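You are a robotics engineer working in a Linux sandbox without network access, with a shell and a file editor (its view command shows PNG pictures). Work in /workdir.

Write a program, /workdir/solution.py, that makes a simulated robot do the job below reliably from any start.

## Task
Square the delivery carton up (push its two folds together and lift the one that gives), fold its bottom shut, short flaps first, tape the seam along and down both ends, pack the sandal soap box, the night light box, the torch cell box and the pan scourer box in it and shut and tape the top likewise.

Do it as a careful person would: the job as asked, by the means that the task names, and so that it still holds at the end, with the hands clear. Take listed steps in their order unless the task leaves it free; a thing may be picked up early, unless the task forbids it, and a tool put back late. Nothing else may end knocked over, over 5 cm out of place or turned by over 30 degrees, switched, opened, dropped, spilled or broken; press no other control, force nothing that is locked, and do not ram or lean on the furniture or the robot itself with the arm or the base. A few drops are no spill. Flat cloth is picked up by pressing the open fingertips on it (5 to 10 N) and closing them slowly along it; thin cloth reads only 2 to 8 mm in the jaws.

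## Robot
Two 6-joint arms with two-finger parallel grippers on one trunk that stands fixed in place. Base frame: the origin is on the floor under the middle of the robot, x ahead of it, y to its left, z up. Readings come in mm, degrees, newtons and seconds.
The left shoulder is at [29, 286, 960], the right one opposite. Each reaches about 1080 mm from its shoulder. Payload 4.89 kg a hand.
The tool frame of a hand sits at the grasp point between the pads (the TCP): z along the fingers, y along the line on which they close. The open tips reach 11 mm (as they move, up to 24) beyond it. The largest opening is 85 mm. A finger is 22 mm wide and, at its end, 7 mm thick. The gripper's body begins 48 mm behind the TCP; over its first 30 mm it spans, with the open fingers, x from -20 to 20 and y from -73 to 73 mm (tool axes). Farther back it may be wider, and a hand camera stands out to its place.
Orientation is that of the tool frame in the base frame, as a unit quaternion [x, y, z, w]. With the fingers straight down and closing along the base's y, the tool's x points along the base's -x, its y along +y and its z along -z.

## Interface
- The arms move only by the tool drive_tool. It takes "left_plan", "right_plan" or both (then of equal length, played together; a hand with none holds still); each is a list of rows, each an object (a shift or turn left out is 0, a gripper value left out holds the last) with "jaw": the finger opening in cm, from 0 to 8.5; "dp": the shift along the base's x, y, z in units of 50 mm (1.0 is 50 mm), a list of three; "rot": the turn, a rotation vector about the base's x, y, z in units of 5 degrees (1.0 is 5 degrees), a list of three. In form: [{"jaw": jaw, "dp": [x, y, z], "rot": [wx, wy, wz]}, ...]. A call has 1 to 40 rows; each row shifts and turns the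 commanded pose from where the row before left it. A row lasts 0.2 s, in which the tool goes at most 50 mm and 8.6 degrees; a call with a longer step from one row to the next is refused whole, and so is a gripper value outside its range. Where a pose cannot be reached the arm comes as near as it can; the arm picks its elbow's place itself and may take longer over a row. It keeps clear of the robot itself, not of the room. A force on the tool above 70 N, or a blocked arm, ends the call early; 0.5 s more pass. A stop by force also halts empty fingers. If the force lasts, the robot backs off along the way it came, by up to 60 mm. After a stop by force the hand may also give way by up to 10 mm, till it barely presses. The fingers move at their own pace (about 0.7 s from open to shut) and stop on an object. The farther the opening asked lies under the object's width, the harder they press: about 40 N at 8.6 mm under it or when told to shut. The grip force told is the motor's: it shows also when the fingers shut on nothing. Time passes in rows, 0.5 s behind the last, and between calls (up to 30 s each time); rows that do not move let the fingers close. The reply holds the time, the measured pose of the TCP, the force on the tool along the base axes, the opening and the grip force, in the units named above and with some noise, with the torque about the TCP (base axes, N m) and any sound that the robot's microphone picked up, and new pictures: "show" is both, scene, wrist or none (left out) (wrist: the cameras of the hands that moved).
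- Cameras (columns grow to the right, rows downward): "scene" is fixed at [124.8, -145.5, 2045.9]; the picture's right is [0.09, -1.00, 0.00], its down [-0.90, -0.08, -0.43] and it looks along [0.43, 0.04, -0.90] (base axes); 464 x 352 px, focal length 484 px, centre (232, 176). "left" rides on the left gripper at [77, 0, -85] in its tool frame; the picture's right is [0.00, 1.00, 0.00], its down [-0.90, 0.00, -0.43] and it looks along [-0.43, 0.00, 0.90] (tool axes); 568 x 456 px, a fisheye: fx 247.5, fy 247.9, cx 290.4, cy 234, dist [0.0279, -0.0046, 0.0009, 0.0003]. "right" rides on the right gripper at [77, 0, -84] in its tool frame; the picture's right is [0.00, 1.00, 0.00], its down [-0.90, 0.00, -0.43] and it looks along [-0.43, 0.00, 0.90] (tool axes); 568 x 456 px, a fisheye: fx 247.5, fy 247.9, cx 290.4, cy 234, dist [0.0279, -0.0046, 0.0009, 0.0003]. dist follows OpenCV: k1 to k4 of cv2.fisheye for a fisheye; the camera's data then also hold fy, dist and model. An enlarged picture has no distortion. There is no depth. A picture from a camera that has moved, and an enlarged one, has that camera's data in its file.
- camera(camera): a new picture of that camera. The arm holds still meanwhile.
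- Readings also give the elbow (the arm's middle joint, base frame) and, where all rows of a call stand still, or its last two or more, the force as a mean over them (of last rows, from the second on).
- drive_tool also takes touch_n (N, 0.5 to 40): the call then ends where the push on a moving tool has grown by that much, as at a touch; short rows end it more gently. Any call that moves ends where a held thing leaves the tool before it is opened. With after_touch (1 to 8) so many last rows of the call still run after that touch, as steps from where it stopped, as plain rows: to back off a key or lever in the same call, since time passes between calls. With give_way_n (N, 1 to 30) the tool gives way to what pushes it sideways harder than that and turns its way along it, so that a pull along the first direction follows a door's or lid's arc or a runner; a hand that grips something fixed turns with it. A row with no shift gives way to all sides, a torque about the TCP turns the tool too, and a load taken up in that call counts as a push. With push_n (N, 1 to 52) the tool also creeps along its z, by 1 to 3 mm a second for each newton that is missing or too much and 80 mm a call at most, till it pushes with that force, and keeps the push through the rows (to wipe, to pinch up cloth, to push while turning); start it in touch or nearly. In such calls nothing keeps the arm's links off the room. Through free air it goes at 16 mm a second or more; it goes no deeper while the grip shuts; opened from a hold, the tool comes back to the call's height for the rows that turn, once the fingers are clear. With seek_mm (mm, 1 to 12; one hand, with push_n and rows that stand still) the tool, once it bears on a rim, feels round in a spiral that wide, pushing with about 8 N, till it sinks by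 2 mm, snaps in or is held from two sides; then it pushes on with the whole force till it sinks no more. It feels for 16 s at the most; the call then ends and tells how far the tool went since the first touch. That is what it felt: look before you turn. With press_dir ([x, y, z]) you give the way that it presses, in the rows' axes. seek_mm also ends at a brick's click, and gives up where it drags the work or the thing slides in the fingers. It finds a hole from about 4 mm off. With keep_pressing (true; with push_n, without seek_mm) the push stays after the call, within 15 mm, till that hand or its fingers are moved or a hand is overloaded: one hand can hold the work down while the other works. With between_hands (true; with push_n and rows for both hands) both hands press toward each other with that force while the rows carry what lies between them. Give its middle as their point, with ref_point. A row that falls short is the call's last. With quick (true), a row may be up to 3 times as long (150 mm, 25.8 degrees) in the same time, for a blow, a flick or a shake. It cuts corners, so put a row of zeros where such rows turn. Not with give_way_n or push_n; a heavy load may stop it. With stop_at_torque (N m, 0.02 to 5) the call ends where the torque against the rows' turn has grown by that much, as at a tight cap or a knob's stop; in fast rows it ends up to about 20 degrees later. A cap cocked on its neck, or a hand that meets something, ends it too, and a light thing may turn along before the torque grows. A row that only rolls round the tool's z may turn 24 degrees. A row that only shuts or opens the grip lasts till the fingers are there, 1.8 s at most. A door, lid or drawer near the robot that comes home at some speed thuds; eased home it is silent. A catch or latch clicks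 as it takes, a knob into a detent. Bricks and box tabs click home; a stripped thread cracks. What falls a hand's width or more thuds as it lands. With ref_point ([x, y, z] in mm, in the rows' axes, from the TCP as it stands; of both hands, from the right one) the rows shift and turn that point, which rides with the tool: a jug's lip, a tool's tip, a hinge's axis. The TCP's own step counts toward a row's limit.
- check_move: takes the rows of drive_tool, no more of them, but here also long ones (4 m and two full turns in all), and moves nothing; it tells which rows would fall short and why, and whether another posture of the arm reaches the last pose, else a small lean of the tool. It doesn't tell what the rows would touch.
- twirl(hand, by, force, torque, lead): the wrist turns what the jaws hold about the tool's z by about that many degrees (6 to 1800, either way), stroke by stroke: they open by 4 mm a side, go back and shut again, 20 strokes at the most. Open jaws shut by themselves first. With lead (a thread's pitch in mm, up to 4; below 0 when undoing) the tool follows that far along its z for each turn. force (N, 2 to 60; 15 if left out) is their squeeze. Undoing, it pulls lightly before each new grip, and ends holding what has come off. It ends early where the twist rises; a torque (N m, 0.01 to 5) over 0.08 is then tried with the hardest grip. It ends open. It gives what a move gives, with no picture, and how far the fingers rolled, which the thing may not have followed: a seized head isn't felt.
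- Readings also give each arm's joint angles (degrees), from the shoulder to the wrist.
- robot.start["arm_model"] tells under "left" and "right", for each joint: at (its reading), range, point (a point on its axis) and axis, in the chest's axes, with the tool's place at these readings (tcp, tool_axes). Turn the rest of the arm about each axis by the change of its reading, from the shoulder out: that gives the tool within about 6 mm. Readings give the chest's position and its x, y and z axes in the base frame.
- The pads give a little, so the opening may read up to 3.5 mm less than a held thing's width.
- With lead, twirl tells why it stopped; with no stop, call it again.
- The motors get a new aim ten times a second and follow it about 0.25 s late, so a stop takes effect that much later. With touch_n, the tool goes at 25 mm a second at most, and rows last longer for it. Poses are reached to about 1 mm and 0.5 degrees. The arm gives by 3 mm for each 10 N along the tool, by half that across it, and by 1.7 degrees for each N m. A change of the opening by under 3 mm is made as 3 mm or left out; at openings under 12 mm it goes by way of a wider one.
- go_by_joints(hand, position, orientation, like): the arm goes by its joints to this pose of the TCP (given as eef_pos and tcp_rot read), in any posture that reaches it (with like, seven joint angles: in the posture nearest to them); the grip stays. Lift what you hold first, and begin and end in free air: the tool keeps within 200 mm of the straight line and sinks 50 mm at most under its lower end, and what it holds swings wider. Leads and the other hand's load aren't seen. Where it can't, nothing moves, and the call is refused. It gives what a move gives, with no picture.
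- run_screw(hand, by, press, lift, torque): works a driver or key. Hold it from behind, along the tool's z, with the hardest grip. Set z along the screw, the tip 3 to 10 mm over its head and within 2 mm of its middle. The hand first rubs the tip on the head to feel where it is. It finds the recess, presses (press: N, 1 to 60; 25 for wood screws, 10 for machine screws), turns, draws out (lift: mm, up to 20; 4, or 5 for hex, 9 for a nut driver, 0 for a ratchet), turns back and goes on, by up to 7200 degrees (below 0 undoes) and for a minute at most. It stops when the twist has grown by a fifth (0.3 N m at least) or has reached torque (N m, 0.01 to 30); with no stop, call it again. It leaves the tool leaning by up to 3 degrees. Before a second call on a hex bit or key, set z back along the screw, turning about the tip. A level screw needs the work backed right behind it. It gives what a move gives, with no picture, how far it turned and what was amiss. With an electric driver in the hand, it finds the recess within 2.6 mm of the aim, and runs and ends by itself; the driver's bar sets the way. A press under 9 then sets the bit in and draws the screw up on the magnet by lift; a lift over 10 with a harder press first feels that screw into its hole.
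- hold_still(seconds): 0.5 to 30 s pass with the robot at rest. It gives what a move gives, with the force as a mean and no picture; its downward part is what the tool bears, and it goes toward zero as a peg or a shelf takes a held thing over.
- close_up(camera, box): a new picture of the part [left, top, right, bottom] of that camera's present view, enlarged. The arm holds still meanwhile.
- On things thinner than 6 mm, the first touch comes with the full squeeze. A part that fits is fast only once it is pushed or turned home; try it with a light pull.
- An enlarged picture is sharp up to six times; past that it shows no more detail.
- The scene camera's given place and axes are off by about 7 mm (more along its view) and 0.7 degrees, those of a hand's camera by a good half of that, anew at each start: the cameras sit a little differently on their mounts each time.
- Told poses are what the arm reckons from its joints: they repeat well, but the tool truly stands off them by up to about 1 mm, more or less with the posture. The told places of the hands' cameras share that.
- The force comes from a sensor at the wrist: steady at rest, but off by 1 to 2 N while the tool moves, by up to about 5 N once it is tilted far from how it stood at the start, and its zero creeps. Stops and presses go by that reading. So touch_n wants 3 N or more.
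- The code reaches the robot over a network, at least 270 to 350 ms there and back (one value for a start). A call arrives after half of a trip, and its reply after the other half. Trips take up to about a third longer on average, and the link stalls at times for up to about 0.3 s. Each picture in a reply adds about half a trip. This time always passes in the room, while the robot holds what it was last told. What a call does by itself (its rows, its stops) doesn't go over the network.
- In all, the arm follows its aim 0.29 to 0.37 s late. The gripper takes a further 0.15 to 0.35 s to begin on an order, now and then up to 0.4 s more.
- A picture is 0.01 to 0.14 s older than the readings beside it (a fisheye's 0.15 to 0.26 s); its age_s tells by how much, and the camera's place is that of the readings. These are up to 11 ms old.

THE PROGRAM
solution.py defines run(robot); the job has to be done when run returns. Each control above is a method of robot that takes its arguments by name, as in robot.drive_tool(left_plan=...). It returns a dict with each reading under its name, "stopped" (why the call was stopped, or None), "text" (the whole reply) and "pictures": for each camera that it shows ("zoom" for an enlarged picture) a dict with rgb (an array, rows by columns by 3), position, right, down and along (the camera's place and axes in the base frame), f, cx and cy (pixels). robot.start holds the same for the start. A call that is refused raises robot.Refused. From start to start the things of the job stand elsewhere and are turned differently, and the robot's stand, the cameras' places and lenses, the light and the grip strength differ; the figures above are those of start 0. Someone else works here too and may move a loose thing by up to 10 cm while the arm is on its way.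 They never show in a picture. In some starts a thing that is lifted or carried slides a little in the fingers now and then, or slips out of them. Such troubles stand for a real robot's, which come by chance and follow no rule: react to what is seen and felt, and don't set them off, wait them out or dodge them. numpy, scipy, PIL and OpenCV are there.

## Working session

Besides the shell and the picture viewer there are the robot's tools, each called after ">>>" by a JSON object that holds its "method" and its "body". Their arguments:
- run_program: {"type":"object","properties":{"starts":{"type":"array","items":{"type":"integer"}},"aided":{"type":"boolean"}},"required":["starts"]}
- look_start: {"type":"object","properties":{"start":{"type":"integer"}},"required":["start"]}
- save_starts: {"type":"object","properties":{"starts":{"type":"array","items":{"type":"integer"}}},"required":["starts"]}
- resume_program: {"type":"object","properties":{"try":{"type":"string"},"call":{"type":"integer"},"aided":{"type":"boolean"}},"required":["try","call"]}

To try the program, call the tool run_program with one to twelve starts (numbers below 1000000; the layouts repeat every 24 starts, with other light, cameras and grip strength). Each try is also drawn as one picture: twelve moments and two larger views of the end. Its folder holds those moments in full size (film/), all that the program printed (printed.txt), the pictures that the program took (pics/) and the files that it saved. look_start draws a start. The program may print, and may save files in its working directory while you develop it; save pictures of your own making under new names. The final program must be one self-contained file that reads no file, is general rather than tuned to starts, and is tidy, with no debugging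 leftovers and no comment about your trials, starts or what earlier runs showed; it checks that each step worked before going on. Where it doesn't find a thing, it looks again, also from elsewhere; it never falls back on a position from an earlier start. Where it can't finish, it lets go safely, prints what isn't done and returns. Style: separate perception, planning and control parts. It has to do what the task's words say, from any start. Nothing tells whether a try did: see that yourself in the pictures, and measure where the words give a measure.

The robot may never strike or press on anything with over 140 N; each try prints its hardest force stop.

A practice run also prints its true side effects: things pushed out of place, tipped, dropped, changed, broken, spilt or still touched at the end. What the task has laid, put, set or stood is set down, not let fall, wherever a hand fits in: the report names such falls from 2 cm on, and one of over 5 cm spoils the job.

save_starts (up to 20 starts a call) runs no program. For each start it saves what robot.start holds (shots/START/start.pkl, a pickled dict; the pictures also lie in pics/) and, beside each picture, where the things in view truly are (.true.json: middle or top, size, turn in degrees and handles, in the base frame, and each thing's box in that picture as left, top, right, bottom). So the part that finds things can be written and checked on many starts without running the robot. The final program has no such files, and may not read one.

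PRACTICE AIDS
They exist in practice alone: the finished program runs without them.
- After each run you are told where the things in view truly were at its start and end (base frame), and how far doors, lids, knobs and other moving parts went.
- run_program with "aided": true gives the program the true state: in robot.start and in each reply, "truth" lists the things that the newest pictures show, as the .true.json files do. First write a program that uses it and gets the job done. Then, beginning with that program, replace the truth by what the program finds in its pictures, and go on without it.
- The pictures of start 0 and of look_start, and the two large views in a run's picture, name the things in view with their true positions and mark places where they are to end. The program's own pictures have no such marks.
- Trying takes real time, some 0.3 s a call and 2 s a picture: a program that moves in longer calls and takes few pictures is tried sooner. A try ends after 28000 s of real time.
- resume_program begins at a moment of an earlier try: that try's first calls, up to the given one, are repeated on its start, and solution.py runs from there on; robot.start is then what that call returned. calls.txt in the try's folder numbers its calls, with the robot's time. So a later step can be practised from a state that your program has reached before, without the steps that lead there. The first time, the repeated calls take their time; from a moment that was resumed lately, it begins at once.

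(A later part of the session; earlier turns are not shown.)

```bash
cd /workdir && cat src/50_manoeuvres.py src/55_planner.py
```

```text
# ======================================================================================
# Planning: the manoeuvres, each in the frame of the thing that it handles
# ======================================================================================
# `phases` maps a name to each hand's poses; the first phase hovers clear of the thing.
# `swept` holds points that the thing passes; `slack` lets the two hands' balls overlap.
Manoeuvre = namedtuple("Manoeuvre", "phases jaws loads swept slack", defaults=({}, None, 0))
SIDES = {"left": -1, "right": 1}  # the end of the carton, along its x, at which each hand works


def fingertip(point, z, x, jaw, edge=0.0):
    """Tool poses that put the fingertips' middle, moved by `edge` along the tool's x, at points."""
    return pose_of(point, x, z).reshape(-1, 4, 4) @ shift([-edge, 0, -tip_length(jaw)])


def leaning(lean, toward):
    """The tool's z when it points down and, by `lean`, toward a level direction."""
    return toward * sind(lean) - Z * cosd(lean)


def column(values):
    return np.array(values, float).reshape(-1, 1)


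def both(make, *args):
    return {hand: make(side, *args) for hand, side in SIDES.items()}


def moved(poses, *shifts):
    """The last of the poses, shifted by each of the vectors."""
    return shift(np.array(shifts, float)) @ poses[-1]


def feeling_options():
    """A fingertip comes down on the table beside the flat carton."""
    spots = [(x, y, 0) for x in (-150, 0, 150, 300) for y in (-160, -80, 0, 80, 160) if abs(x - 75) > 100 or abs(y) > 125]
    return [Manoeuvre({"hover": {hand: fingertip(spot + 110 * Z, -Z, x, 60)}, "ready": {hand: fingertip(spot + 25 * Z, -Z, x, 60)}},
                      {hand: 60}) for spot in spots for hand, side in SIDES.items() for x in (side * X, -Y)]


def dragging_options(target):
    """Both hands press on the flat carton and slide it to `target`."""
    middle = shift(FLAT_MIDDLE * X)
    frames = np.array([blend(middle, target @ middle, t) for t in np.linspace(0, 1, 9)])
    swept = apply(frames, grid(np.linspace(-185, 185, 9), np.linspace(-126, 126, 5), [8])).reshape(-1, 3)
    options = []
    for azimuth, roll in itertools.product((0, -40, 40, -80, 80), (0, 1)):
        def hand(side, height):
            outward = side * heading(azimuth)
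            return fingertip(outward * [125, 90, 0] + height * Z, -Z, side * np.cross(Z, outward) if roll else outward, 60)
        options.append(Manoeuvre({"hover": both(lambda s: frames[0] @ hand(s, 130)),
                                  "press": both(lambda s: frames[0] @ hand(s, column([22, 8.5]))),
                                  "drag": both(lambda s: frames @ hand(s, 8.5)),
                                  "leave": both(lambda s: frames[-1] @ hand(s, 130))}, dict(left=60, right=60), swept=swept))
    return options


def squaring(shove, angle):
    """The left fingers stop one fold; the right ones push the other, lift it and carry it past upright.

    The carton, open by `angle` so far, is shoved along meanwhile to give the left hand room to lean.
    """
    def left(angles, slides):
        lean = np.clip((angles - 40) * 0.7, 0, 48)
        return fingertip(X * (slides - 114) + Z * (1.5 + 22 * sind(lean)), leaning(lean, X), -X, 60, -11)

    def right(angles, slides):
        z = leaning(np.clip((angles - 50) * 0.5, 0, 30), X)
        fold = X * (slides + 106 + 150 * cosd(angles) + 5 * sind(angles)) + Z * (150 * sind(angles) + 6)
        return fingertip(fold + 12 * z, z, X, 60, -11)

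    def upright(x, heights):
        return fingertip(X * column(x) + Z * column(heights), -Z, X, 60, -11)

    first = max(25.0, angle - 12)
    out, back = column(np.linspace(first, 122, 25)), column(np.linspace(118, 82, 9))
    slides = np.minimum(shove, 150 * (1 - cosd(out)))
    stop = left(column([0]), 0)
    if angle < 15:
        phases = {"hover": dict(left=moved(stop, [-8, 0, 130]), right=upright(280, 130)),
                  "ready": dict(left=moved(stop, [-4, 0, 20], [-4, 0, 0], [0, 0, 0]), right=upright([274, 272, 272], [20, 1.5, 1.5])),
                  "close": dict(right=upright(248, 1.5)),
                  "lift": dict(right=upright([256, 254, 234], [1.5, 8, 28]))}
    else:
        ahead = right(out[:1], 0)
        phases = {"hover": dict(left=moved(stop, [-25, 0, 190]), right=moved(ahead, [20, 0, 190 - ahead[0, 2, 3]])),
                  "ready": dict(left=moved(left(out[:1], 0), [-25, 0, 0], [0, 0, 0]), right=moved(ahead, [20, 0, 0], [10, 0, 0]))}
    phases["sweep"] = dict(left=left(out, slides), right=right(out, slides))
    phases["back"] = dict(left=left(back, shove), right=right(back, shove))
    phases["leave"] = dict(left=moved(phases["back"]["left"], [-20, 0, 10], [-45, 0, 170]),
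                           right=moved(phases["back"]["right"], [15, 0, 0], [30, 0, 70]))
    return Manoeuvre(phases, dict(left=60, right=60), swept=grid(np.linspace(-110, 262, 9), (-126, 0, 126), [8]))


def squaring_options(angle):
    return [squaring(shove, angle) for shove in (110, 150, 70)]


def clamp(side, roll, gap, height=0.0):
    """Fingertips against an end wall, about the carton's middle; the hand comes from `roll` off the vertical."""
    back = Z * cosd(roll) + Y * sind(roll)
    return fingertip(side * X * column(gap) + Z * column(height), -side * X * cosd(40) - back * sind(40), back, 70, 11)


def clamping(height, roll):
    """Phases that close in on a carton whose walls' middle is at `height`, or leave it when played backward."""
    return {"hover": both(clamp, roll, 165, height + 110), "near": both(clamp, roll, [135, 116], height),
            "squeeze": both(clamp, roll, 107.5, height)}


def clamping_options(height, rolls):
    return [Manoeuvre(clamping(height, roll), dict(left=70, right=70)) for roll in rolls]


CLAMP_ROLLS = {1: (-20, -45, -65), -1: (70, 45, 25)}  # where a quarter turn each way may begin


def carrying_options(height, target, target_height, way):
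    """Squeeze the end walls, lift the carton, give it a quarter turn about its x and set it down at `target`."""
    options = []
    for roll in CLAMP_ROLLS[way]:
        lifted, above = shift(175 * Z), target @ shift(175 * Z)
        frames = np.array([blend(lifted, above, t) @ turn(-90 * way * t * X) for t in np.linspace(0, 1, 13)])
        size = np.array([114, 126, 78] if height < 100 else [114, 78, 126])
        down = clamping(target_height - 1, roll + 90 * way)
        phases = clamping(height, roll)
        phases["carry"] = both(lambda side: frames @ clamp(side, roll, 107.5))
        for name, like in (("lower", "squeeze"), ("release", "near"), ("leave", "hover")):
            phases[name] = {hand: target @ poses[::-1] for hand, poses in down[like].items()}
        swept = apply(frames, grid(*[(-1, -0.5, 0, 0.5, 1)] * 3) * size).reshape(-1, 3)
        options.append(Manoeuvre(phases, dict(left=70, right=70), swept=swept))
    return options


def on_flap(hinge, inward, angles, radius):
    """Points on a flap that is folded inward by `angles`, and the normals of its outer face."""
    return (hinge + radius * (Z * cosd(angles) + inward * sind(angles)), Z * sind(angles) - inward * cosd(angles))


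def short_folding_options(rim, bend=153):
    """The short flaps are bent far in, so that they stay level when they spring back."""
    def push(side, angles):
        point, normal = on_flap(side * HALF_LENGTH * X + (rim - SHORT_DROP) * Z, -side * X, column(angles), 52)
        z = leaning(10, -side * X)
        across = abs(dot(normal, np.cross(Y, z)))[:, None]
        return fingertip(point + (CARD / 2 + 11 * across) * normal, z, side * X, 0)

    return [Manoeuvre({"hover": both(lambda s: moved(push(s, 0), [35 * s, 0, 90])),
                       "ready": both(lambda s: moved(push(s, 0), [16 * s, 0, 40], [12 * s, 0, 0])),
                       "fold": both(push, np.arange(0, 111, 5)),
                       "bend": both(push, np.linspace(113, bend, 11)),
                       "leave": both(lambda s: np.vstack([push(s, np.linspace(145, 60, 9)), moved(push(s, 60), [25 * s, 0, 110])]))},
                      dict(left=0, right=0))]


def long_folding_options(rim):
    """Both long flaps are pushed shut at once, so that the carton does not slide."""
    def push(side, flap, angles):
        angles = column(angles)
        early = np.clip(1 - angles / 60, 0, 1)
        point, normal = on_flap(flap * side * HALF_WIDTH * Y + rim * Z, -flap * side * Y, angles, 52 + 6 * early)
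        cos, sin = cosd(angles), np.maximum(sind(angles), 0)
        stand_off = CARD / 2 + (7 + 6 * cos) * cos + 11 * sind(28) * sin
        return fingertip(point + stand_off * normal - 10 * side * early * X, leaning(28, -side * X), side * X, 0)

    return [Manoeuvre({"hover": both(lambda s: moved(push(s, flap, -35), [45 * s, 0, 100])),
                       "ready": both(lambda s: moved(push(s, flap, -35), [15 * s, 8 * s * flap, 35], [0, 8 * s * flap, 0])),
                       "begin": both(push, flap, np.arange(-35, 36, 5)),
                       "fold": both(push, flap, np.linspace(40, 95, 12)),
                       "leave": both(lambda s: np.vstack([push(s, flap, np.linspace(88, 30, 7)),
                                                          moved(push(s, flap, 30), [45 * s, 15 * s * flap, 80])]))},
                      dict(left=0, right=0), slack=45) for flap in (1, -1)]


def splaying_options(rim):
    """The long flaps are bent outward from within, to let the packing hand's camera pass."""
    def push(side, flap, angles):
        angles = column(angles)
        point, normal = on_flap(flap * side * HALF_WIDTH * Y + rim * Z, -flap * side * Y, angles, 58)
        stand_off = 9 * cosd(angles) - 5 * sind(angles)
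        return fingertip(point - stand_off * normal - 10 * side * X, leaning(28, -side * X), side * X, 0)

    return [Manoeuvre({"hover": both(lambda s: moved(push(s, flap, 0), [45 * s, -15 * s * flap, 95])),
                       "ready": both(lambda s: moved(push(s, flap, 0), [15 * s, -15 * s * flap, 35], [0, -12 * s * flap, 0])),
                       "bend": both(push, flap, np.arange(0, -46, -5)),
                       "leave": both(lambda s: np.vstack([push(s, flap, [-30, -15, 0]), moved(push(s, flap, 0), [45 * s, 0, 95])]))},
                      dict(left=0, right=0), slack=45) for flap in (1, -1)]


# ---- the tape gun ----
GUN_BALLS = np.array([(-40, 0, 29, 20), (0, 0, 29, 20), (60, 0, 29, 20), (130, 26, 29, 59), (185, -12, 27, 36), (228, -32, 27, 31)], float)
TAPING_TILT, STEEP_TILT = 45, 80
START_LEAN, END_LEAN, CUT_LEAN, TAIL = -15.0, 52.0, 24.0, 52.0


def gun_grip(tilt):
    """The tool's pose in the gun's frame when it holds the handle, `tilt` off the handle's line."""
    return pose_of([40, 0, GUN_HEIGHT + 3], X * sind(tilt) + Z * cosd(tilt), X * cosd(tilt) - Z * sind(tilt))


def load_of(balls, grip):
    """Balls of a thing's frame in the frame of the tool that holds it at `grip`."""
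    return np.column_stack([apply(np.linalg.inv(grip), balls[:, :3]), balls[:, 3]])


def gun_handling_options(grip):
    held = grip[None]
    return [Manoeuvre({"hover": dict(right=moved(held, [-25, 0, 85])), "reach": dict(right=moved(held, [0, 0, 40], [0, 0, 0])),
                       "lift": dict(right=moved(held, [0, 0, 110]))}, dict(right=50))]


def roller_track(rim):
    """The roller's way up one end wall, along the seam and down the other, in legs of (points, normals, leans)."""
    end, top = HALF_LENGTH + CARD / 2, rim + CARD / 2

    def leg(xs, zs, angles, leans, count):
        x, z, angle, lean = (column(np.linspace(*pair, count)) for pair in (xs, zs, angles, leans))
        return X * x + Z * z, X * cosd(angle) + Z * sind(angle), lean

    return {"press": leg((end, end), (top - TAIL, top - TAIL), (0, 0), (START_LEAN, START_LEAN), 1),
            "up": leg((end, end), (top - TAIL, top), (0, 0), (START_LEAN, START_LEAN), 4),
            "onto": leg((end, end), (top, top), (0, 90), (START_LEAN, START_LEAN), 7),
            "near third": leg((end, 50), (top, top), (90, 90), (START_LEAN, -8), 4),
            "to middle": leg((50, 0), (top, top), (90, 90), (-8, 0), 3),
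            "far third": leg((0, -50), (top, top), (90, 90), (0, 30), 6),
            "to edge": leg((-50, 12 - end), (top, top), (90, 90), (30, END_LEAN), 6),
            "half over": leg((-end, -end), (top, top), (90, 135), (END_LEAN, END_LEAN), 4),
            "over": leg((-end, -end), (top, top), (135, 180), (END_LEAN, END_LEAN), 4),
            "down": leg((-end, -end), (top, top - TAIL), (180, 180), (END_LEAN, END_LEAN), 4),
            "cut": leg((-end, -end), (top - TAIL, top - TAIL), (180, 180), (END_LEAN, CUT_LEAN), 8)}


def gun_poses(leg, grip, stand_off=0.0):
    """Tool poses that hold the roller `stand_off` away from a leg of its track."""
    points, normals, leans = leg
    centres = points + normals * (ROLLER_RADIUS + stand_off)
    return pose_of(centres, leaning(leans, X), -Y) @ shift(-GUN_ROLLER) @ grip


def tape_start_options(rim, grip):
    """The left fingers hold both long flaps down ahead of the gun, which tapes from its end wall to the middle."""
    track, options = roller_track(rim), []
    start = gun_poses(track["press"], grip, 30)
    for ahead, lean, camera in itertools.product((75, 95), (20, 35), (1, -1)):
        def straddle(heights):
            point = -ahead * X + Z * (rim + CARD / 2 + 11 * sind(lean) + column(heights))
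            return fingertip(point, leaning(lean, X), camera * X, 85)
        options.append(Manoeuvre({"hover": dict(left=straddle(110), right=moved(start, [10, 0, 70])),
                                  "hold": dict(left=straddle([45, 0])), "ready": dict(right=start),
                                  "roll": dict(right=np.vstack([gun_poses(track[leg], grip) for leg in ("up", "to middle")])),
                                  "let go": dict(left=moved(straddle(0), [0, 0, 25], [-50, 0, 110]))},
                                 dict(left=85, right=22), dict(right=load_of(GUN_BALLS, grip))))
    return options


def tape_end_options(rim, grip):
    """The left fingers press on the taped top, behind the gun, while it runs down the far wall and cuts."""
    track, options = roller_track(rim), []
    edge = gun_poses(track["to edge"], grip)[-1:]
    cut = gun_poses(track["cut"], grip)
    for spot, lean, azimuth in itertools.product(((70, 50, 0), (25, 50, 0)), (20, 40), (60, 95, 130, 165)):
        def press(heights):
            point = spot + Z * (rim + CARD / 2 + 11 * sind(lean) + column(heights))
            return fingertip(point, leaning(lean, -heading(azimuth)), heading(azimuth), 20)
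        options.append(Manoeuvre({"hover": dict(left=press(70), right=edge), "hold": dict(left=press([15, 0])),
                                  "roll": dict(right=np.vstack([gun_poses(track["down"], grip), cut])),
                                  "away": dict(right=moved(cut, [-30, 0, 5], [-50, 0, 100])),
                                  "let go": dict(left=press([25, 80]))},
                                 dict(left=20, right=22), dict(right=load_of(GUN_BALLS, grip))))
    return options


# ---- the boxes ----
CARTON_FLOOR = 7.2
# Where each box is let go in the carton: along its x, and how high. The short flaps must swing far
# down past them, so the flattest box is pushed on to the end wall and the last one lies on top.
SLOTS = {TORCH_CELLS: (39, CARTON_FLOOR), NIGHT_LIGHT: (25, CARTON_FLOOR), SOAP: (-35, CARTON_FLOOR),
         SCOURER: (0, CARTON_FLOOR + NIGHT_LIGHT.size[2])}
PUSHED_TO = 82.0


def box_grip(goods, camera):
    """The tool's pose in a box's frame (at its bottom), with the camera toward the end `camera`."""
    return fingertip(Z * (goods.size[2] - 14), leaning(10, camera * X), camera * X, goods.size[1])[0]


def box_balls(goods):
    length, width, height = goods.size
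    return np.array([(x * (length - width) / 2, 0, height / 2, 0.62 * width) for x in (-1, 0, 1)])


def picking_options(goods):
    def at(camera, *heights):
        return dict(left=moved(box_grip(goods, camera)[None], *[(TRAY_FLOOR + height) * Z for height in heights]))
    return [Manoeuvre({"hover": at(camera, 75), "reach": at(camera, 25, 0), "lift": at(camera, 20, 120)},
                      dict(left=goods.size[1] + 18)) for camera in (1, -1)]


def placing_options(goods):
    x, floor = SLOTS[goods]

    def at(camera, *heights):
        return dict(left=shift(x * X + Z * column(heights)) @ turn(90 * Z) @ box_grip(goods, camera))
    above = RIM_ON_BOTTOM + FLAP + 25
    return [Manoeuvre({"hover": at(camera, above), "enter": at(camera, floor + 50), "lower": at(camera, floor),
                       "leave": at(camera, floor + 30, above)}, dict(left=goods.size[1] + 6)) for camera in (1, -1)]


def pushing_options(goods):
    """Nearly shut fingers push a box along the carton's floor to the end wall."""
    start, end = (x - goods.size[1] / 2 - 23 for x in (SLOTS[goods][0] - 10, PUSHED_TO))

    def at(camera, xs, heights):
        return dict(left=fingertip(X * column(xs) + Z * column(heights), leaning(10, camera * Y), camera * Y, 20))
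    above, low = RIM_ON_BOTTOM + FLAP + 45, CARTON_FLOOR + 10
    return [Manoeuvre({"hover": at(camera, start, above), "enter": at(camera, start, low), "push": at(camera, end, low),
                       "leave": at(camera, [end - 12, end - 20], [low + 10, above])}, dict(left=20)) for camera in (1, -1)]


def lookout_options(hand, target, distance, azimuths):
    """Poses, in the base frame, from which a hand's camera looks at `target`; the best come first."""
    options = []
    for azimuth, elevation, roll in itertools.product(azimuths, (55, 68), (0, 90, -90, 180)):
        z = -heading(azimuth) * cosd(elevation) - Z * sind(elevation)
        pose = pose_of(target - distance * z, Z, z) @ turn(roll * Z) @ shift([-77, 0, 85])
        options.append(Manoeuvre({"hover": {hand: pose[None]}}, {hand: 85}))
    return options


# ======================================================================================
# Planning: clearances, the choice of manoeuvres and places, and routes through free air
# ======================================================================================
AMPLE, ROUTE_GAP = 25.0, 15.0
REST = {"left": pose_of([430, 330, 1180], -X, -Z), "right": pose_of([430, -560, 1180], -X, -Z)}


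class Obstacles:
    """Convex solids as their faces' planes."""

    def __init__(self, solids):
        faces = [np.unique(ConvexHull(solid).equations.round(3), axis=0) for solid in solids]
        most = max(map(len, faces), default=1)
        padded = [np.vstack([f, np.repeat(f[:1], most - len(f), 0)]) for f in faces]
        self.planes = np.array(padded + [[[0, 0, 0, 999]] * most], np.float32)

    def gap(self, centres, radii=0.0):
        """The least gap of balls [..., n, 3] to the solids; a little short by their edges."""
        beyond = centres.astype(np.float32) @ self.planes[..., :3].reshape(-1, 3).T + self.planes[..., 3].ravel()
        return (beyond.reshape(*centres.shape[:-1], *self.planes.shape[:2]).max(-1).min(-1) - radii).min(-1)


class Space:
    """The room as it is believed to be. `handled` may be touched by the hands; `absent` is not there."""

    def __init__(self, scene, handled=None, reserved=(), absent=()):
        def solids(things):
            return [apply(scene.pose(thing), solid) for thing in things for solid in thing.solids()]

        present = [thing for thing in scene.things() if thing not in absent]
        self.scene, self.other_arm = scene, None
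        self.handled = Obstacles(solids([thing for thing in present if thing is handled]))
        self.others = Obstacles(solids([thing for thing in present if thing is not handled]) + list(reserved))

    def margin(self, body, touching=False):
        """The least of an arm's room and its gaps to the things and the table."""
        low = body.centres[..., 2] - body.radii - self.scene.height
        gaps = self.others.gap(body.centres, body.radii)
        if touching:
            low, gaps = low[..., :FINGERS.start], gaps + 5
        return np.minimum.reduce([body.room, gaps, low.min(-1),
                                  self.handled.gap(body.centres[..., ARM, :], body.radii[ARM])])

    def margins(self, manoeuvre, frames):
        """How much room a manoeuvre leaves when it is done in each of the frames [n, 4, 4]."""
        keys = {hand: [] for hand in manoeuvre.jaws}
        for phase, share in itertools.product(manoeuvre.phases.values(), (0, 0.35, 0.7, 1)):
            if share == 1 or max(map(len, phase.values())) > 3:
                for hand, poses in keys.items():
                    poses.append(phase[hand][round(share * (len(phase[hand]) - 1))] if hand in phase else poses[-1])
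        bodies = [arm_body(hand, frames[:, None] @ np.array(poses), manoeuvre.jaws[hand], manoeuvre.loads.get(hand))
                  for hand, poses in keys.items()]
        margins = [self.margin(body, touching=True).min(-1) for body in bodies]
        if len(bodies) == 2 or self.other_arm:
            margins.append(ball_gap(bodies[0], self.other_arm or bodies[1]).min(-1) + manoeuvre.slack)
        if manoeuvre.swept is not None:
            margins.append(self.others.gap(apply(frames, manoeuvre.swept)) + 10)
        return np.minimum.reduce(margins)

    def best(self, options, frame, now=None):
        """The roomiest option, carried into the base frame, and its margin. Of equals, the one nearest to `now`."""
        def effort(option):
            hover = option.phases["hover"]
            return sum(abs(inverse_kinematics(hand, frame @ hover[hand][0])[0] - inverse_kinematics(hand, now[hand])[0]).max()
                       for hand in hover) if now else 0

        margins = [self.margins(option, frame[None])[0] for option in options]
        merits = [min(margin, AMPLE) - 0.03 * effort(option) - 0.15 * k for k, (margin, option) in enumerate(zip(margins, options))]
        option = options[np.argmax(merits)]
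        phases = {name: {hand: frame @ poses for hand, poses in phase.items()} for name, phase in option.phases.items()}
        return option._replace(phases=phases), margins[np.argmax(merits)]

    def ranked_places(self, places, solids, steps, gap, overhang=0):
        """Of `places`, listed by preference, those where a shape stands free and all steps can be done, best first.

        A step is a list of options. Yields places with their margins.
        """
        outline_points = np.vstack([np.vstack(solids)] + [(solid + np.roll(solid, k, 0)) / 2 for solid in solids for k in (1, 2, 4)])
        frames = planar(places, self.scene.height)
        standing = self.scene.room_on_table(apply(frames, np.vstack(solids))).min(-1) > -overhang
        places, frames = places[standing], frames[standing]
        later = []
        for first in range(0, len(places), 150):
            chunk = slice(first, first + 150)
            margins = np.minimum(self.others.gap(apply(frames[chunk], outline_points)) - gap + AMPLE / 2, AMPLE)
            for options in steps:
                reached = np.full(len(margins), -999.0)
                for option in options:
                    wanting = (margins > 0) & (reached < margins)
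                    if wanting.any():
                        reached[wanting] = np.maximum(reached[wanting], self.margins(option, frames[chunk][wanting]))
                margins = np.minimum(margins, reached)
            yield from ((place, margin) for place, margin in zip(places[chunk], margins) if margin >= AMPLE)
            later += [(place, margin) for place, margin in zip(places[chunk], margins) if 0 < margin < AMPLE]
        yield from sorted(later, key=lambda entry: -entry[1])

    def route(self, starts, goals, jaws, loads):
        """Both hands' poses along a way, by the joints, from `starts` to `goals` that keeps clear of everything."""
        random = np.random.default_rng(0)
        for scatter in (0, 60, 120, 200):
            ways = [self._ways(hand, starts[hand], goals[hand], jaws[hand], loads.get(hand), random, scatter) for hand in HANDS]
            for left, right in sorted(itertools.product(*ways), key=lambda pair: pair[0][0] + pair[1][0])[:400]:
                if shortfall(ball_gap(left[2], right[2]), np.concatenate([left[2].centres, right[2].centres], -2)) <= 0:
                    return dict(left=left[1], right=right[1])
        raise Failed("there is no clear way for the arms")

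    def _ways(self, hand, start, goal, jaw, load, random, scatter):
        """An arm's clear ways over two stations, as (length, poses, body); a repeated station makes it wait."""
        def joints(pose, offset=(0, 0, 0)):
            return inverse_kinematics(hand, shift(offset) @ pose)[0]

        a, b = joints(start), joints(goal)
        firsts = [(2 * a + b) / 3, a, b, joints(start, 70 * Z), joints(start, 170 * Z)]
        seconds = [(a + 2 * b) / 3, a, b, joints(goal, 70 * Z), joints(goal, 170 * Z)]
        if scatter:
            for stations, pose in ((firsts, start), (seconds, goal)):
                stations += [joints(REST[hand])] + [joints(pose, scatter * (random.normal(size=3) + 0.7 * Z)) for _ in range(3)]
        t = np.linspace(0, 1, 17)[1:, None]
        paths = np.array([np.vstack([a, a + (c - a) * t, c + (d - c) * t, d + (b - d) * t]) for c in firsts for d in seconds])
        poses = forward_kinematics(hand, paths)[0]
        body = arm_body(hand, poses, jaw, load)
        clear = shortfall(self.margin(body), body.centres) <= 0
        lengths = np.linalg.norm(np.diff(body.centres, axis=1), axis=-1).max(-1).sum(-1)
        return [(lengths[k] + k, poses[k], body._replace(centres=body.centres[k])) for k in np.flatnonzero(clear)]


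def shortfall(gaps, centres):
    """By how much the gaps along a way [..., n] are too small. Near its ends they may be as small as there."""
    wanted = ROUTE_GAP
    for end in (0, -1):
        away = np.linalg.norm(centres - centres[..., end, None, :, :], axis=-1).max(-1)
        wanted = np.minimum(wanted, gaps[..., end, None] - 4 + 0.08 * away)
    return (wanted - gaps).max(-1)


def overhead_way(starts, goals):
    """The direct way by the joints, for hands that are high above everything."""
    t = np.linspace(0, 1, 49)[:, None]
    return {hand: forward_kinematics(hand, (1 - t) * inverse_kinematics(hand, starts[hand])[0]
                                     + t * inverse_kinematics(hand, goals[hand])[0])[0] for hand in HANDS}


def places_near(place, reach, step, yaws, pivot=0.0):
    """Places about `place`, the nearest first. `pivot` is the shape's middle along its x."""
    steps = np.arange(-reach, reach + 1, step)
    offsets = grid(steps, steps, np.asarray(yaws) - place[2])
    offsets = offsets[np.argsort(np.linalg.norm(offsets * [1, 1, 2], axis=1), kind="stable")]
    return place + offsets + pivot * (heading(place[2]) - heading(place[2] + offsets[:, 2]))
```

```bash
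cd /workdir && cat src/60_control.py; sed -n 1,230p src/70_job.py
```

```text
# ======================================================================================
# Control: the arms' moves
# ======================================================================================
class Slipped(Failed):
    """A held thing has left the fingers."""


def rows_between(a, b, step):
    """How many rows of at most `step` mm, and a turn to match, lead from one pose to another."""
    move, rotvec = difference(a, b)
    return max(np.linalg.norm(move) / step, np.linalg.norm(rotvec) / np.clip(step / 4, 3, 8.2))


class Arms:
    """Drives both tools along lists of poses and keeps the latest readings."""

    def __init__(self, robot):
        self.robot, self.reply = robot, robot.start
        self.aim = {hand: self.measured(hand) for hand in HANDS}
        self.jaw = {hand: 85.0 for hand in HANDS}
        self.carrying = set()
        self.sounds = ""

    def measured(self, hand):
        pose = shift(self.reply[f"{hand}_eef_pos"])
        pose[:3, :3] = Rotation.from_quat(self.reply[f"{hand}_tcp_rot"]).as_matrix()
        return pose

    def force(self, hand):
        return np.array(self.reply[f"{hand}_ft_force"], float)

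    def width(self, hand):
        return self.reply[f"{hand}_width"]

    def picture(self, camera):
        return self.robot.camera(camera=camera)["pictures"][camera]

    def wait(self, seconds):
        self.reply = self.robot.hold_still(seconds=seconds)

    def set_jaws(self, **jaws):
        self.jaw.update(jaws)
        self.move({hand: self.aim[hand][None] for hand in jaws}, settle=2)

    def nudge(self, step=10, touch=None, **shifts):
        return self.move({hand: moved(self.aim[hand][None], by) for hand, by in shifts.items()}, step, touch, settle=2)

    def move(self, paths, step=25, touch=None, settle=0):
        """Take the hands through their poses, in step with each other. Returns whether a touch ended it."""
        rows, goal_of_row = {hand: [] for hand in paths}, []
        for k in range(max(map(len, paths.values()))):
            goals = {hand: path[min(k, len(path) - 1)] for hand, path in paths.items()}
            count = max(1, math.ceil(max(rows_between(self.aim[hand], goals[hand], step) for hand in paths)))
            for hand, goal in goals.items():
                move, rotvec = difference(self.aim[hand], goal)
                rows[hand] += [self._row(hand, move / count, rotvec / count)] * count
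            self.aim.update(goals)
            goal_of_row += [k] * count
        for hand in paths:
            rows[hand] += [self._row(hand, 0 * Z, 0 * Z)] * settle
        goal_of_row += goal_of_row[-1:] * settle
        for first in range(0, len(goal_of_row), 40):
            stop = self._drive({hand: plan[first:first + 40] for hand, plan in rows.items()}, touch)
            if stop and "held thing left" in stop:
                row, hand = re.search(r"row (\d+) \((\w+) hand", stop).groups()
                if hand in self.carrying:
                    raise Slipped(f"what the {hand} hand held has slipped out")
                k = goal_of_row[min(first + int(row), len(goal_of_row)) - 1]
                return self.move({hand: path[min(k, len(path) - 1):] for hand, path in paths.items()}, step, touch, settle)
            if stop and touch and "changed by" in stop:
                return True
            if stop:
                raise Failed(stop)
        for hand in paths:
            if rows_between(self.aim[hand], self.measured(hand), 30) > 1:
                self.forget_aims()
                raise Failed(f"the {hand} hand did not get where it was sent")
        return False

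    def glide(self, paths, step):
        """Follow a dense way through free air in as few rows as its speed allows."""
        kept, last = [], 0
        for k in range(1, len(paths["left"])):
            if k - 1 > last and max(rows_between(path[last], path[k], step) for path in paths.values()) > 1:
                last = k - 1
                kept.append(last)
        self.move({hand: path[kept + [-1]] for hand, path in paths.items()}, step, settle=2)

    def forget_aims(self, hands=HANDS):
        """Go on from where the tools are, as the robot does after a stop."""
        self.aim.update({hand: self.measured(hand) for hand in hands})

    def press_down(self, hand, force, unloaded):
        """Lower a hand until it presses with `force`; `unloaded` is the reading in free air."""
        for _ in range(8):
            missing = force - (self.force(hand) - unloaded)[2]
            if missing < 3:
                return
            self.nudge(3, **{hand: -Z * min(missing / 3, 5)})
        raise Failed(f"the {hand} hand finds nothing firm to press on")

    def _row(self, hand, move, rotvec):
        return {"jaw": float(self.jaw[hand]) / 10, "dp": (move / 50).tolist(), "rot": (rotvec / 5).tolist()}

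    def _drive(self, rows, touch):
        options = {"touch_n": touch} if touch else {}
        self.reply = self.robot.drive_tool(**{f"{hand}_plan": plan for hand, plan in rows.items()}, **options)
        self.sounds += " ".join(re.findall(r"heard:.*", self.reply["text"]))
        if self.reply["stopped"]:
            self.forget_aims()
        return self.reply["stopped"]


class Roller:
    """Rolls the gun along legs of its track, pressed on with a steady force.

    The arm is a spring, much softer across the gun than along it, so the roller is sent that much too deep.
    What the force readings show to be amiss is kept as an offset for the legs that follow.
    """
    GIVE_ALONG, GIVE_ACROSS, SAG = 0.45, 1.5, 3.5

    def __init__(self, arms, frame, grip, unloaded):
        """`unloaded` holds the force readings in free air at the first and at the last lean."""
        self.arms, self.frame, self.grip, self.unloaded = arms, frame, grip, unloaded
        self.offset = np.zeros(3)

    def _give(self, normals, leans):
        along = leaning(leans, X)
        across = np.cross(-Y, along)
        return (self.GIVE_ALONG * along * dot(along, normals)[:, None] + self.GIVE_ACROSS * across * dot(across, normals)[:, None],
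                self.SAG * across * (sind(leans) - sind(START_LEAN)))

    def _drive(self, leg, force, step):
        points, normals, leans = leg
        give, lift = self._give(normals, leans)
        poses = gun_poses((points + self.offset - force * give + lift, normals, leans), self.grip)
        self.arms.move(dict(right=self.frame @ poses), step, settle=3)
        share = (leans[-1, 0] - START_LEAN) / (END_LEAN - START_LEAN)
        load = self.arms.force("right") - (1 - share) * self.unloaded[0] - share * self.unloaded[1]
        return load @ self.frame[:3, :3] @ normals[-1], give[-1] @ normals[-1]

    def roll(self, leg, force, step=6, correct=True):
        """Roll one leg and, at its end, set the force right. Returns the force with which it arrived."""
        arrived, give = self._drive(leg, force, step)
        felt = arrived
        for _ in range(6 * correct):
            if abs(felt - force) < 1.2:
                break
            self.offset += leg[1][-1] * np.clip(0.8 * (felt - force) * give, -5, 5)
            if np.linalg.norm(self.offset) > 22:
                raise Failed("the roller does not meet the carton where it should")
            felt, give = self._drive([part[-1:] for part in leg], force, 3)
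        return arrived


# ======================================================================================
# The job
# ======================================================================================
SURVEY = [{"left": (560, 120, 1150, 180), "right": (560, -440, 1150, 180)},
          {"left": (580, 0, 1090, 90), "right": (580, -340, 1090, 270)},
          {"left": (580, 0, 1090, 250), "right": (580, -360, 1090, 110)}]
WORK_YAWS = np.arange(-90, -9, 10)
Hold = namedtuple("Hold", "thing grip balls")


class Worker:
    """Looking, travelling and approaching: what all steps of the job have in common."""

    def __init__(self, robot):
        self.arms, self.scene = Arms(robot), Scene()
        self.cameras = {name: Camera() for name in (*HANDS, "scene")}
        self.held = {}
        self.reserved = {}  # places that are kept free for the gun

    def space(self, handled=None):
        kept = [] if handled is self.scene.gun else self.reserved.values()
        return Space(self.scene, handled, [apply(planar(place, self.scene.height), solid) for place in kept for solid in GUN_BULK])

    def look(self, cameras):
        return [View(self.arms.picture(name), self.cameras[name]) for name in cameras]

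    def take(self, hand, thing, grip, balls):
        self.held[hand] = Hold(thing, grip, balls)
        self.arms.carrying.add(hand)

    def release(self, hand, jaw):
        self.held.pop(hand, None)
        self.arms.carrying.discard(hand)
        self.arms.set_jaws(**{hand: jaw})

    def travel(self, goals, jaws=None, keep=()):
        """Bring hands through free air to their goals. A hand with none goes to rest, unless it is to `keep` still."""
        arms = self.arms
        goals = {**REST, **{hand: arms.aim[hand] for hand in keep}, **goals}
        jaws = {hand: jaw for hand, jaw in (jaws or {}).items() if hand not in self.held}
        widest = {hand: max(jaws.get(hand, 0), min(arms.width(hand), 85)) for hand in HANDS}
        loads = {hand: load_of(hold.balls, hold.grip) for hand, hold in self.held.items()}
        way = Space(self.scene, absent=[hold.thing for hold in self.held.values()]).route(arms.aim, goals, widest, loads)
        arms.jaw.update(jaws)
        arms.glide(way, 36 if self.held else 48)
        arms.forget_aims([hand for hand in HANDS if hand not in keep])

    def survey_views(self, offset=0 * Z):
        """Pictures of the whole table, from above all that stands on it."""
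        arms, views = self.arms, []
        for stations in SURVEY:
            goals = {hand: pose_of(station[:3] + offset, heading(station[3]), -Z) for hand, station in stations.items()}
            if self.scene.table is None:
                arms.glide(overhead_way(arms.aim, goals), 48)
            else:
                self.travel(goals, dict(left=85, right=85))
            views += self.look(HANDS)
        return views

    def view_from(self, target, distance, azimuths):
        """Pictures of a point, taken by each of the hands from one of its azimuths."""
        space, goals = self.space(), {}
        for hand in azimuths:
            plan, margin = space.best(lookout_options(hand, target, distance, azimuths[hand]), np.eye(4), self.arms.aim)
            if margin > 5:
                goals[hand] = plan.phases["hover"][hand][0]
                space.other_arm = arm_body(hand, goals[hand], 85)
        self.travel(goals, dict(left=85, right=85))
        return self.look(goals)

    def inspect(self, thing):
        """Find a thing anew, from farther and farther off. Returns how far it has moved."""
        scene, views = self.scene, []
        hands = HANDS if thing is scene.carton else ["right" if thing is scene.gun else "left"]
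        hands = [hand for hand in hands if hand not in self.held]
        target = apply(scene.pose(thing), np.vstack(thing.solids())).mean(0)
        for distance, azimuths in ((330, (135, 110, 160, 80)), (430, (80, 110, 50, 160))):
            views += self.view_from(target, distance, {hand: -SIDES[hand] * np.array(azimuths) for hand in hands})
            if len(views) > (thing is scene.carton):
                shifted = scene.follow(thing, views)
                if shifted is not None:
                    return shifted
        if not scene.discover(thing, self.survey_views()):
            raise Failed(f"the {thing.name} is not to be seen")
        return math.inf

    def choose(self, thing, options):
        plan, margin = self.space(thing).best(options, self.scene.pose(thing), self.arms.aim)
        if margin < -6:
            raise Failed(f"there is no room to work on the {thing.name}")
        return plan

    def approach(self, thing, options):
        """Hover over a thing and make sure that it is still there. `options` makes the manoeuvres to choose from."""
        trusted = False
        for _ in range(4):
            plan = self.choose(thing, options())
            self.travel({hand: poses[0] for hand, poses in plan.phases["hover"].items()}, plan.jaws)
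            if trusted or self.scene.confirm(thing, self.look(plan.phases["hover"])):
                again = self.choose(thing, options())
                if all(rows_between(poses[0], self.arms.aim[hand], 25) < 1 for hand, poses in again.phases["hover"].items()):
                    return again
                return plan
            trusted = self.inspect(thing) < 8
        raise Failed(f"the {thing.name} does not keep still")

    def find_place(self, thing, places, solids, steps, gap, way_there, overhang=-15):
        """The best place for a thing to which one of the manoeuvres `way_there(target)` can bring it."""
        space, pose = self.space(thing), self.scene.pose(thing)
        for place, _ in itertools.islice(space.ranked_places(places, solids, steps, gap, overhang), 150):
            if space.best(way_there(np.linalg.inv(pose) @ planar(place, self.scene.height)), pose)[1] > 5:
                return place
        raise Failed(f"there is no place to work on the {thing.name}")

    def back_off(self):
        """Raise the hands clear of whatever they were at."""
        self.arms.forget_aims()
        for height in (20, 40, 60):
            lifts = {hand: height * Z for hand, aim in self.arms.aim.items()
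                     if aim[2, 3] < 1250 and inverse_kinematics(hand, shift(height * Z) @ aim)[1] > 0}
            if lifts:
                self.arms.nudge(15, touch=30, **lifts)


class Job(Worker):
    def __init__(self, robot):
        super().__init__(robot)
        self.rim = RIM_ON_FLAPS
        self.bend = 0  # how many times the short flaps have been bent on this end of the carton

    def steps(self):
        def shutting(end):
            return [(f"fold the {end} shut", self.shut_flaps), (f"tape the {end}", self.tape_seam)]

        return [("find the things", self.find_things), ("make the tape gun ready", self.park_gun),
                ("make room round the carton", self.make_room), ("square the carton up", self.square_up),
                ("stand the carton up", self.stand_up), *shutting("bottom"),
                ("lay the carton on its side", self.lay_down), ("set the carton on its bottom", self.set_upright),
                ("open the top", self.splay_flaps),
                *[(f"pack the {box.name}", functools.partial(self.pack, box)) for box in self.scene.boxes],
                *shutting("top"), ("put the tape gun back", self.return_gun), ("clear the hands", lambda: self.travel({}))]

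    # ---- finding ----
    def find_things(self):
        scene, views = self.scene, []
        self.arms.nudge(40, **{hand: Z * (1150 - aim[2, 3]) for hand, aim in self.arms.aim.items()})
        for offset in (0 * Z, 90 * X + 40 * Z, -90 * X + 90 * Y):
            scene.table = None
            views += self.survey_views(offset)
            views += self.look(["scene"])
            missing = scene.survey(views)
            if not missing:
                break
        else:
            raise Failed("not to be seen: " + ", ".join(thing.name for thing in missing))
        plan = self.choose(scene.carton, feeling_options())
        (hand, ready), = plan.phases["ready"].items()
        self.travel({hand: plan.phases["hover"][hand][0]}, plan.jaws)
        self.arms.move({hand: ready}, 20, settle=2)
        if not self.arms.nudge(2, touch=4, **{hand: -45 * Z}):
            raise Failed("the table is not where it seemed to be")
        self.arms.wait(0.5)
        scene.correct_height(self.arms.measured(hand)[2, 3] - tip_length(60), views)
        self.arms.move(plan.phases["hover"])

    # ---- squaring ----
    def make_room(self):
        """Slide the flat carton to where it can be squared, if it does not lie there already."""
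        carton = self.scene.carton
        steps = [squaring_options(FLAT), [Manoeuvre({name: {hand: shift([110, 0, 0]) @ poses for hand, poses in phase.items()}
                                                     for name, phase in option.phases.items()}, option.jaws)
                                          for option in clamping_options(78, CLAMP_ROLLS[1])]]
        for _ in range(3):
            space, pose = self.space(carton), self.scene.pose(carton)
            if min(space.best(options, pose)[1] for options in steps) > 8:
                return
            places = places_near(carton.place, 180, 20, np.arange(-120, -29, 10), FLAT_MIDDLE)
            target = planar(self.find_place(carton, places, carton.solids(), steps, 10, dragging_options, 5), self.scene.height)
            plan = self.approach(carton, lambda: dragging_options(np.linalg.inv(self.scene.pose(carton)) @ target))
            self.arms.move({hand: poses[:1] for hand, poses in plan.phases["press"].items()})
            self.arms.move(plan.phases["press"], 3)
            self.arms.move(plan.phases["drag"], 7)
            self.arms.move(plan.phases["leave"])
            carton.place = place_of(target)
            self.inspect(carton)
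        raise Failed("the flat carton does not slide")

    def square_up(self):
        arms, carton = self.arms, self.scene.carton
        angle = carton.form[0] if len(carton.form) else FLAT
        plan = self.approach(carton, lambda: squaring_options(angle))
        try:
            if arms.move(plan.phases["ready"], 12, touch=15):
                raise Failed("a hand met something beside the carton")
            if "close" in plan.phases:
                arms.move(plan.phases["close"], 2, touch=6)
                arms.move(plan.phases["lift"], 3)
            arms.move(plan.phases["sweep"], 12)
            arms.wait(20)
            arms.move(plan.phases["back"], 12)
            arms.move(plan.phases["leave"])
            shove = np.linalg.inv(self.scene.pose(carton)) @ plan.phases["back"]["left"][0] @ [-11, 0, tip_length(60), 1]
            carton.place = carton.place + (shove[0] + 114) * heading(carton.place[2])
            angle = 90
        finally:
            carton.become([("card", tube_shape)], [angle], [20])
        self.inspect(carton)
        if carton.form[0] < 85:
            raise Failed("the carton has sprung back")

    # ---- turning the carton ----
    def work_steps(self, rim):
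        grip = gun_grip(TAPING_TILT)
        return [short_folding_options(rim), long_folding_options(rim), tape_start_options(rim, grip), tape_end_options(rim, grip)]

    def carry(self, height, target_height, way, solids, steps):
        """Give the carton a quarter turn and set it down where the steps that follow can be done."""
        arms, scene, carton = self.arms, self.scene, self.scene.carton
        arrival = clamping_options(target_height, np.add(CLAMP_ROLLS[way], 90 * way))
        places = places_near(carton.place, 250, 25, WORK_YAWS)
        place = self.find_place(carton, places, solids, [arrival] + steps, 25,
                                lambda target: carrying_options(height, target, target_height, way))
        target = planar(place, scene.height)
        plan = self.approach(carton, lambda: carrying_options(height, np.linalg.inv(scene.pose(carton)) @ target, target_height, way))

        def squeeze(along):
            return (arms.force("right") - arms.force("left") - unloaded) @ along / 2

        arms.move({hand: poses[:1] for hand, poses in plan.phases["near"].items()}, settle=2)
        unloaded = arms.force("right") - arms.force("left")
```

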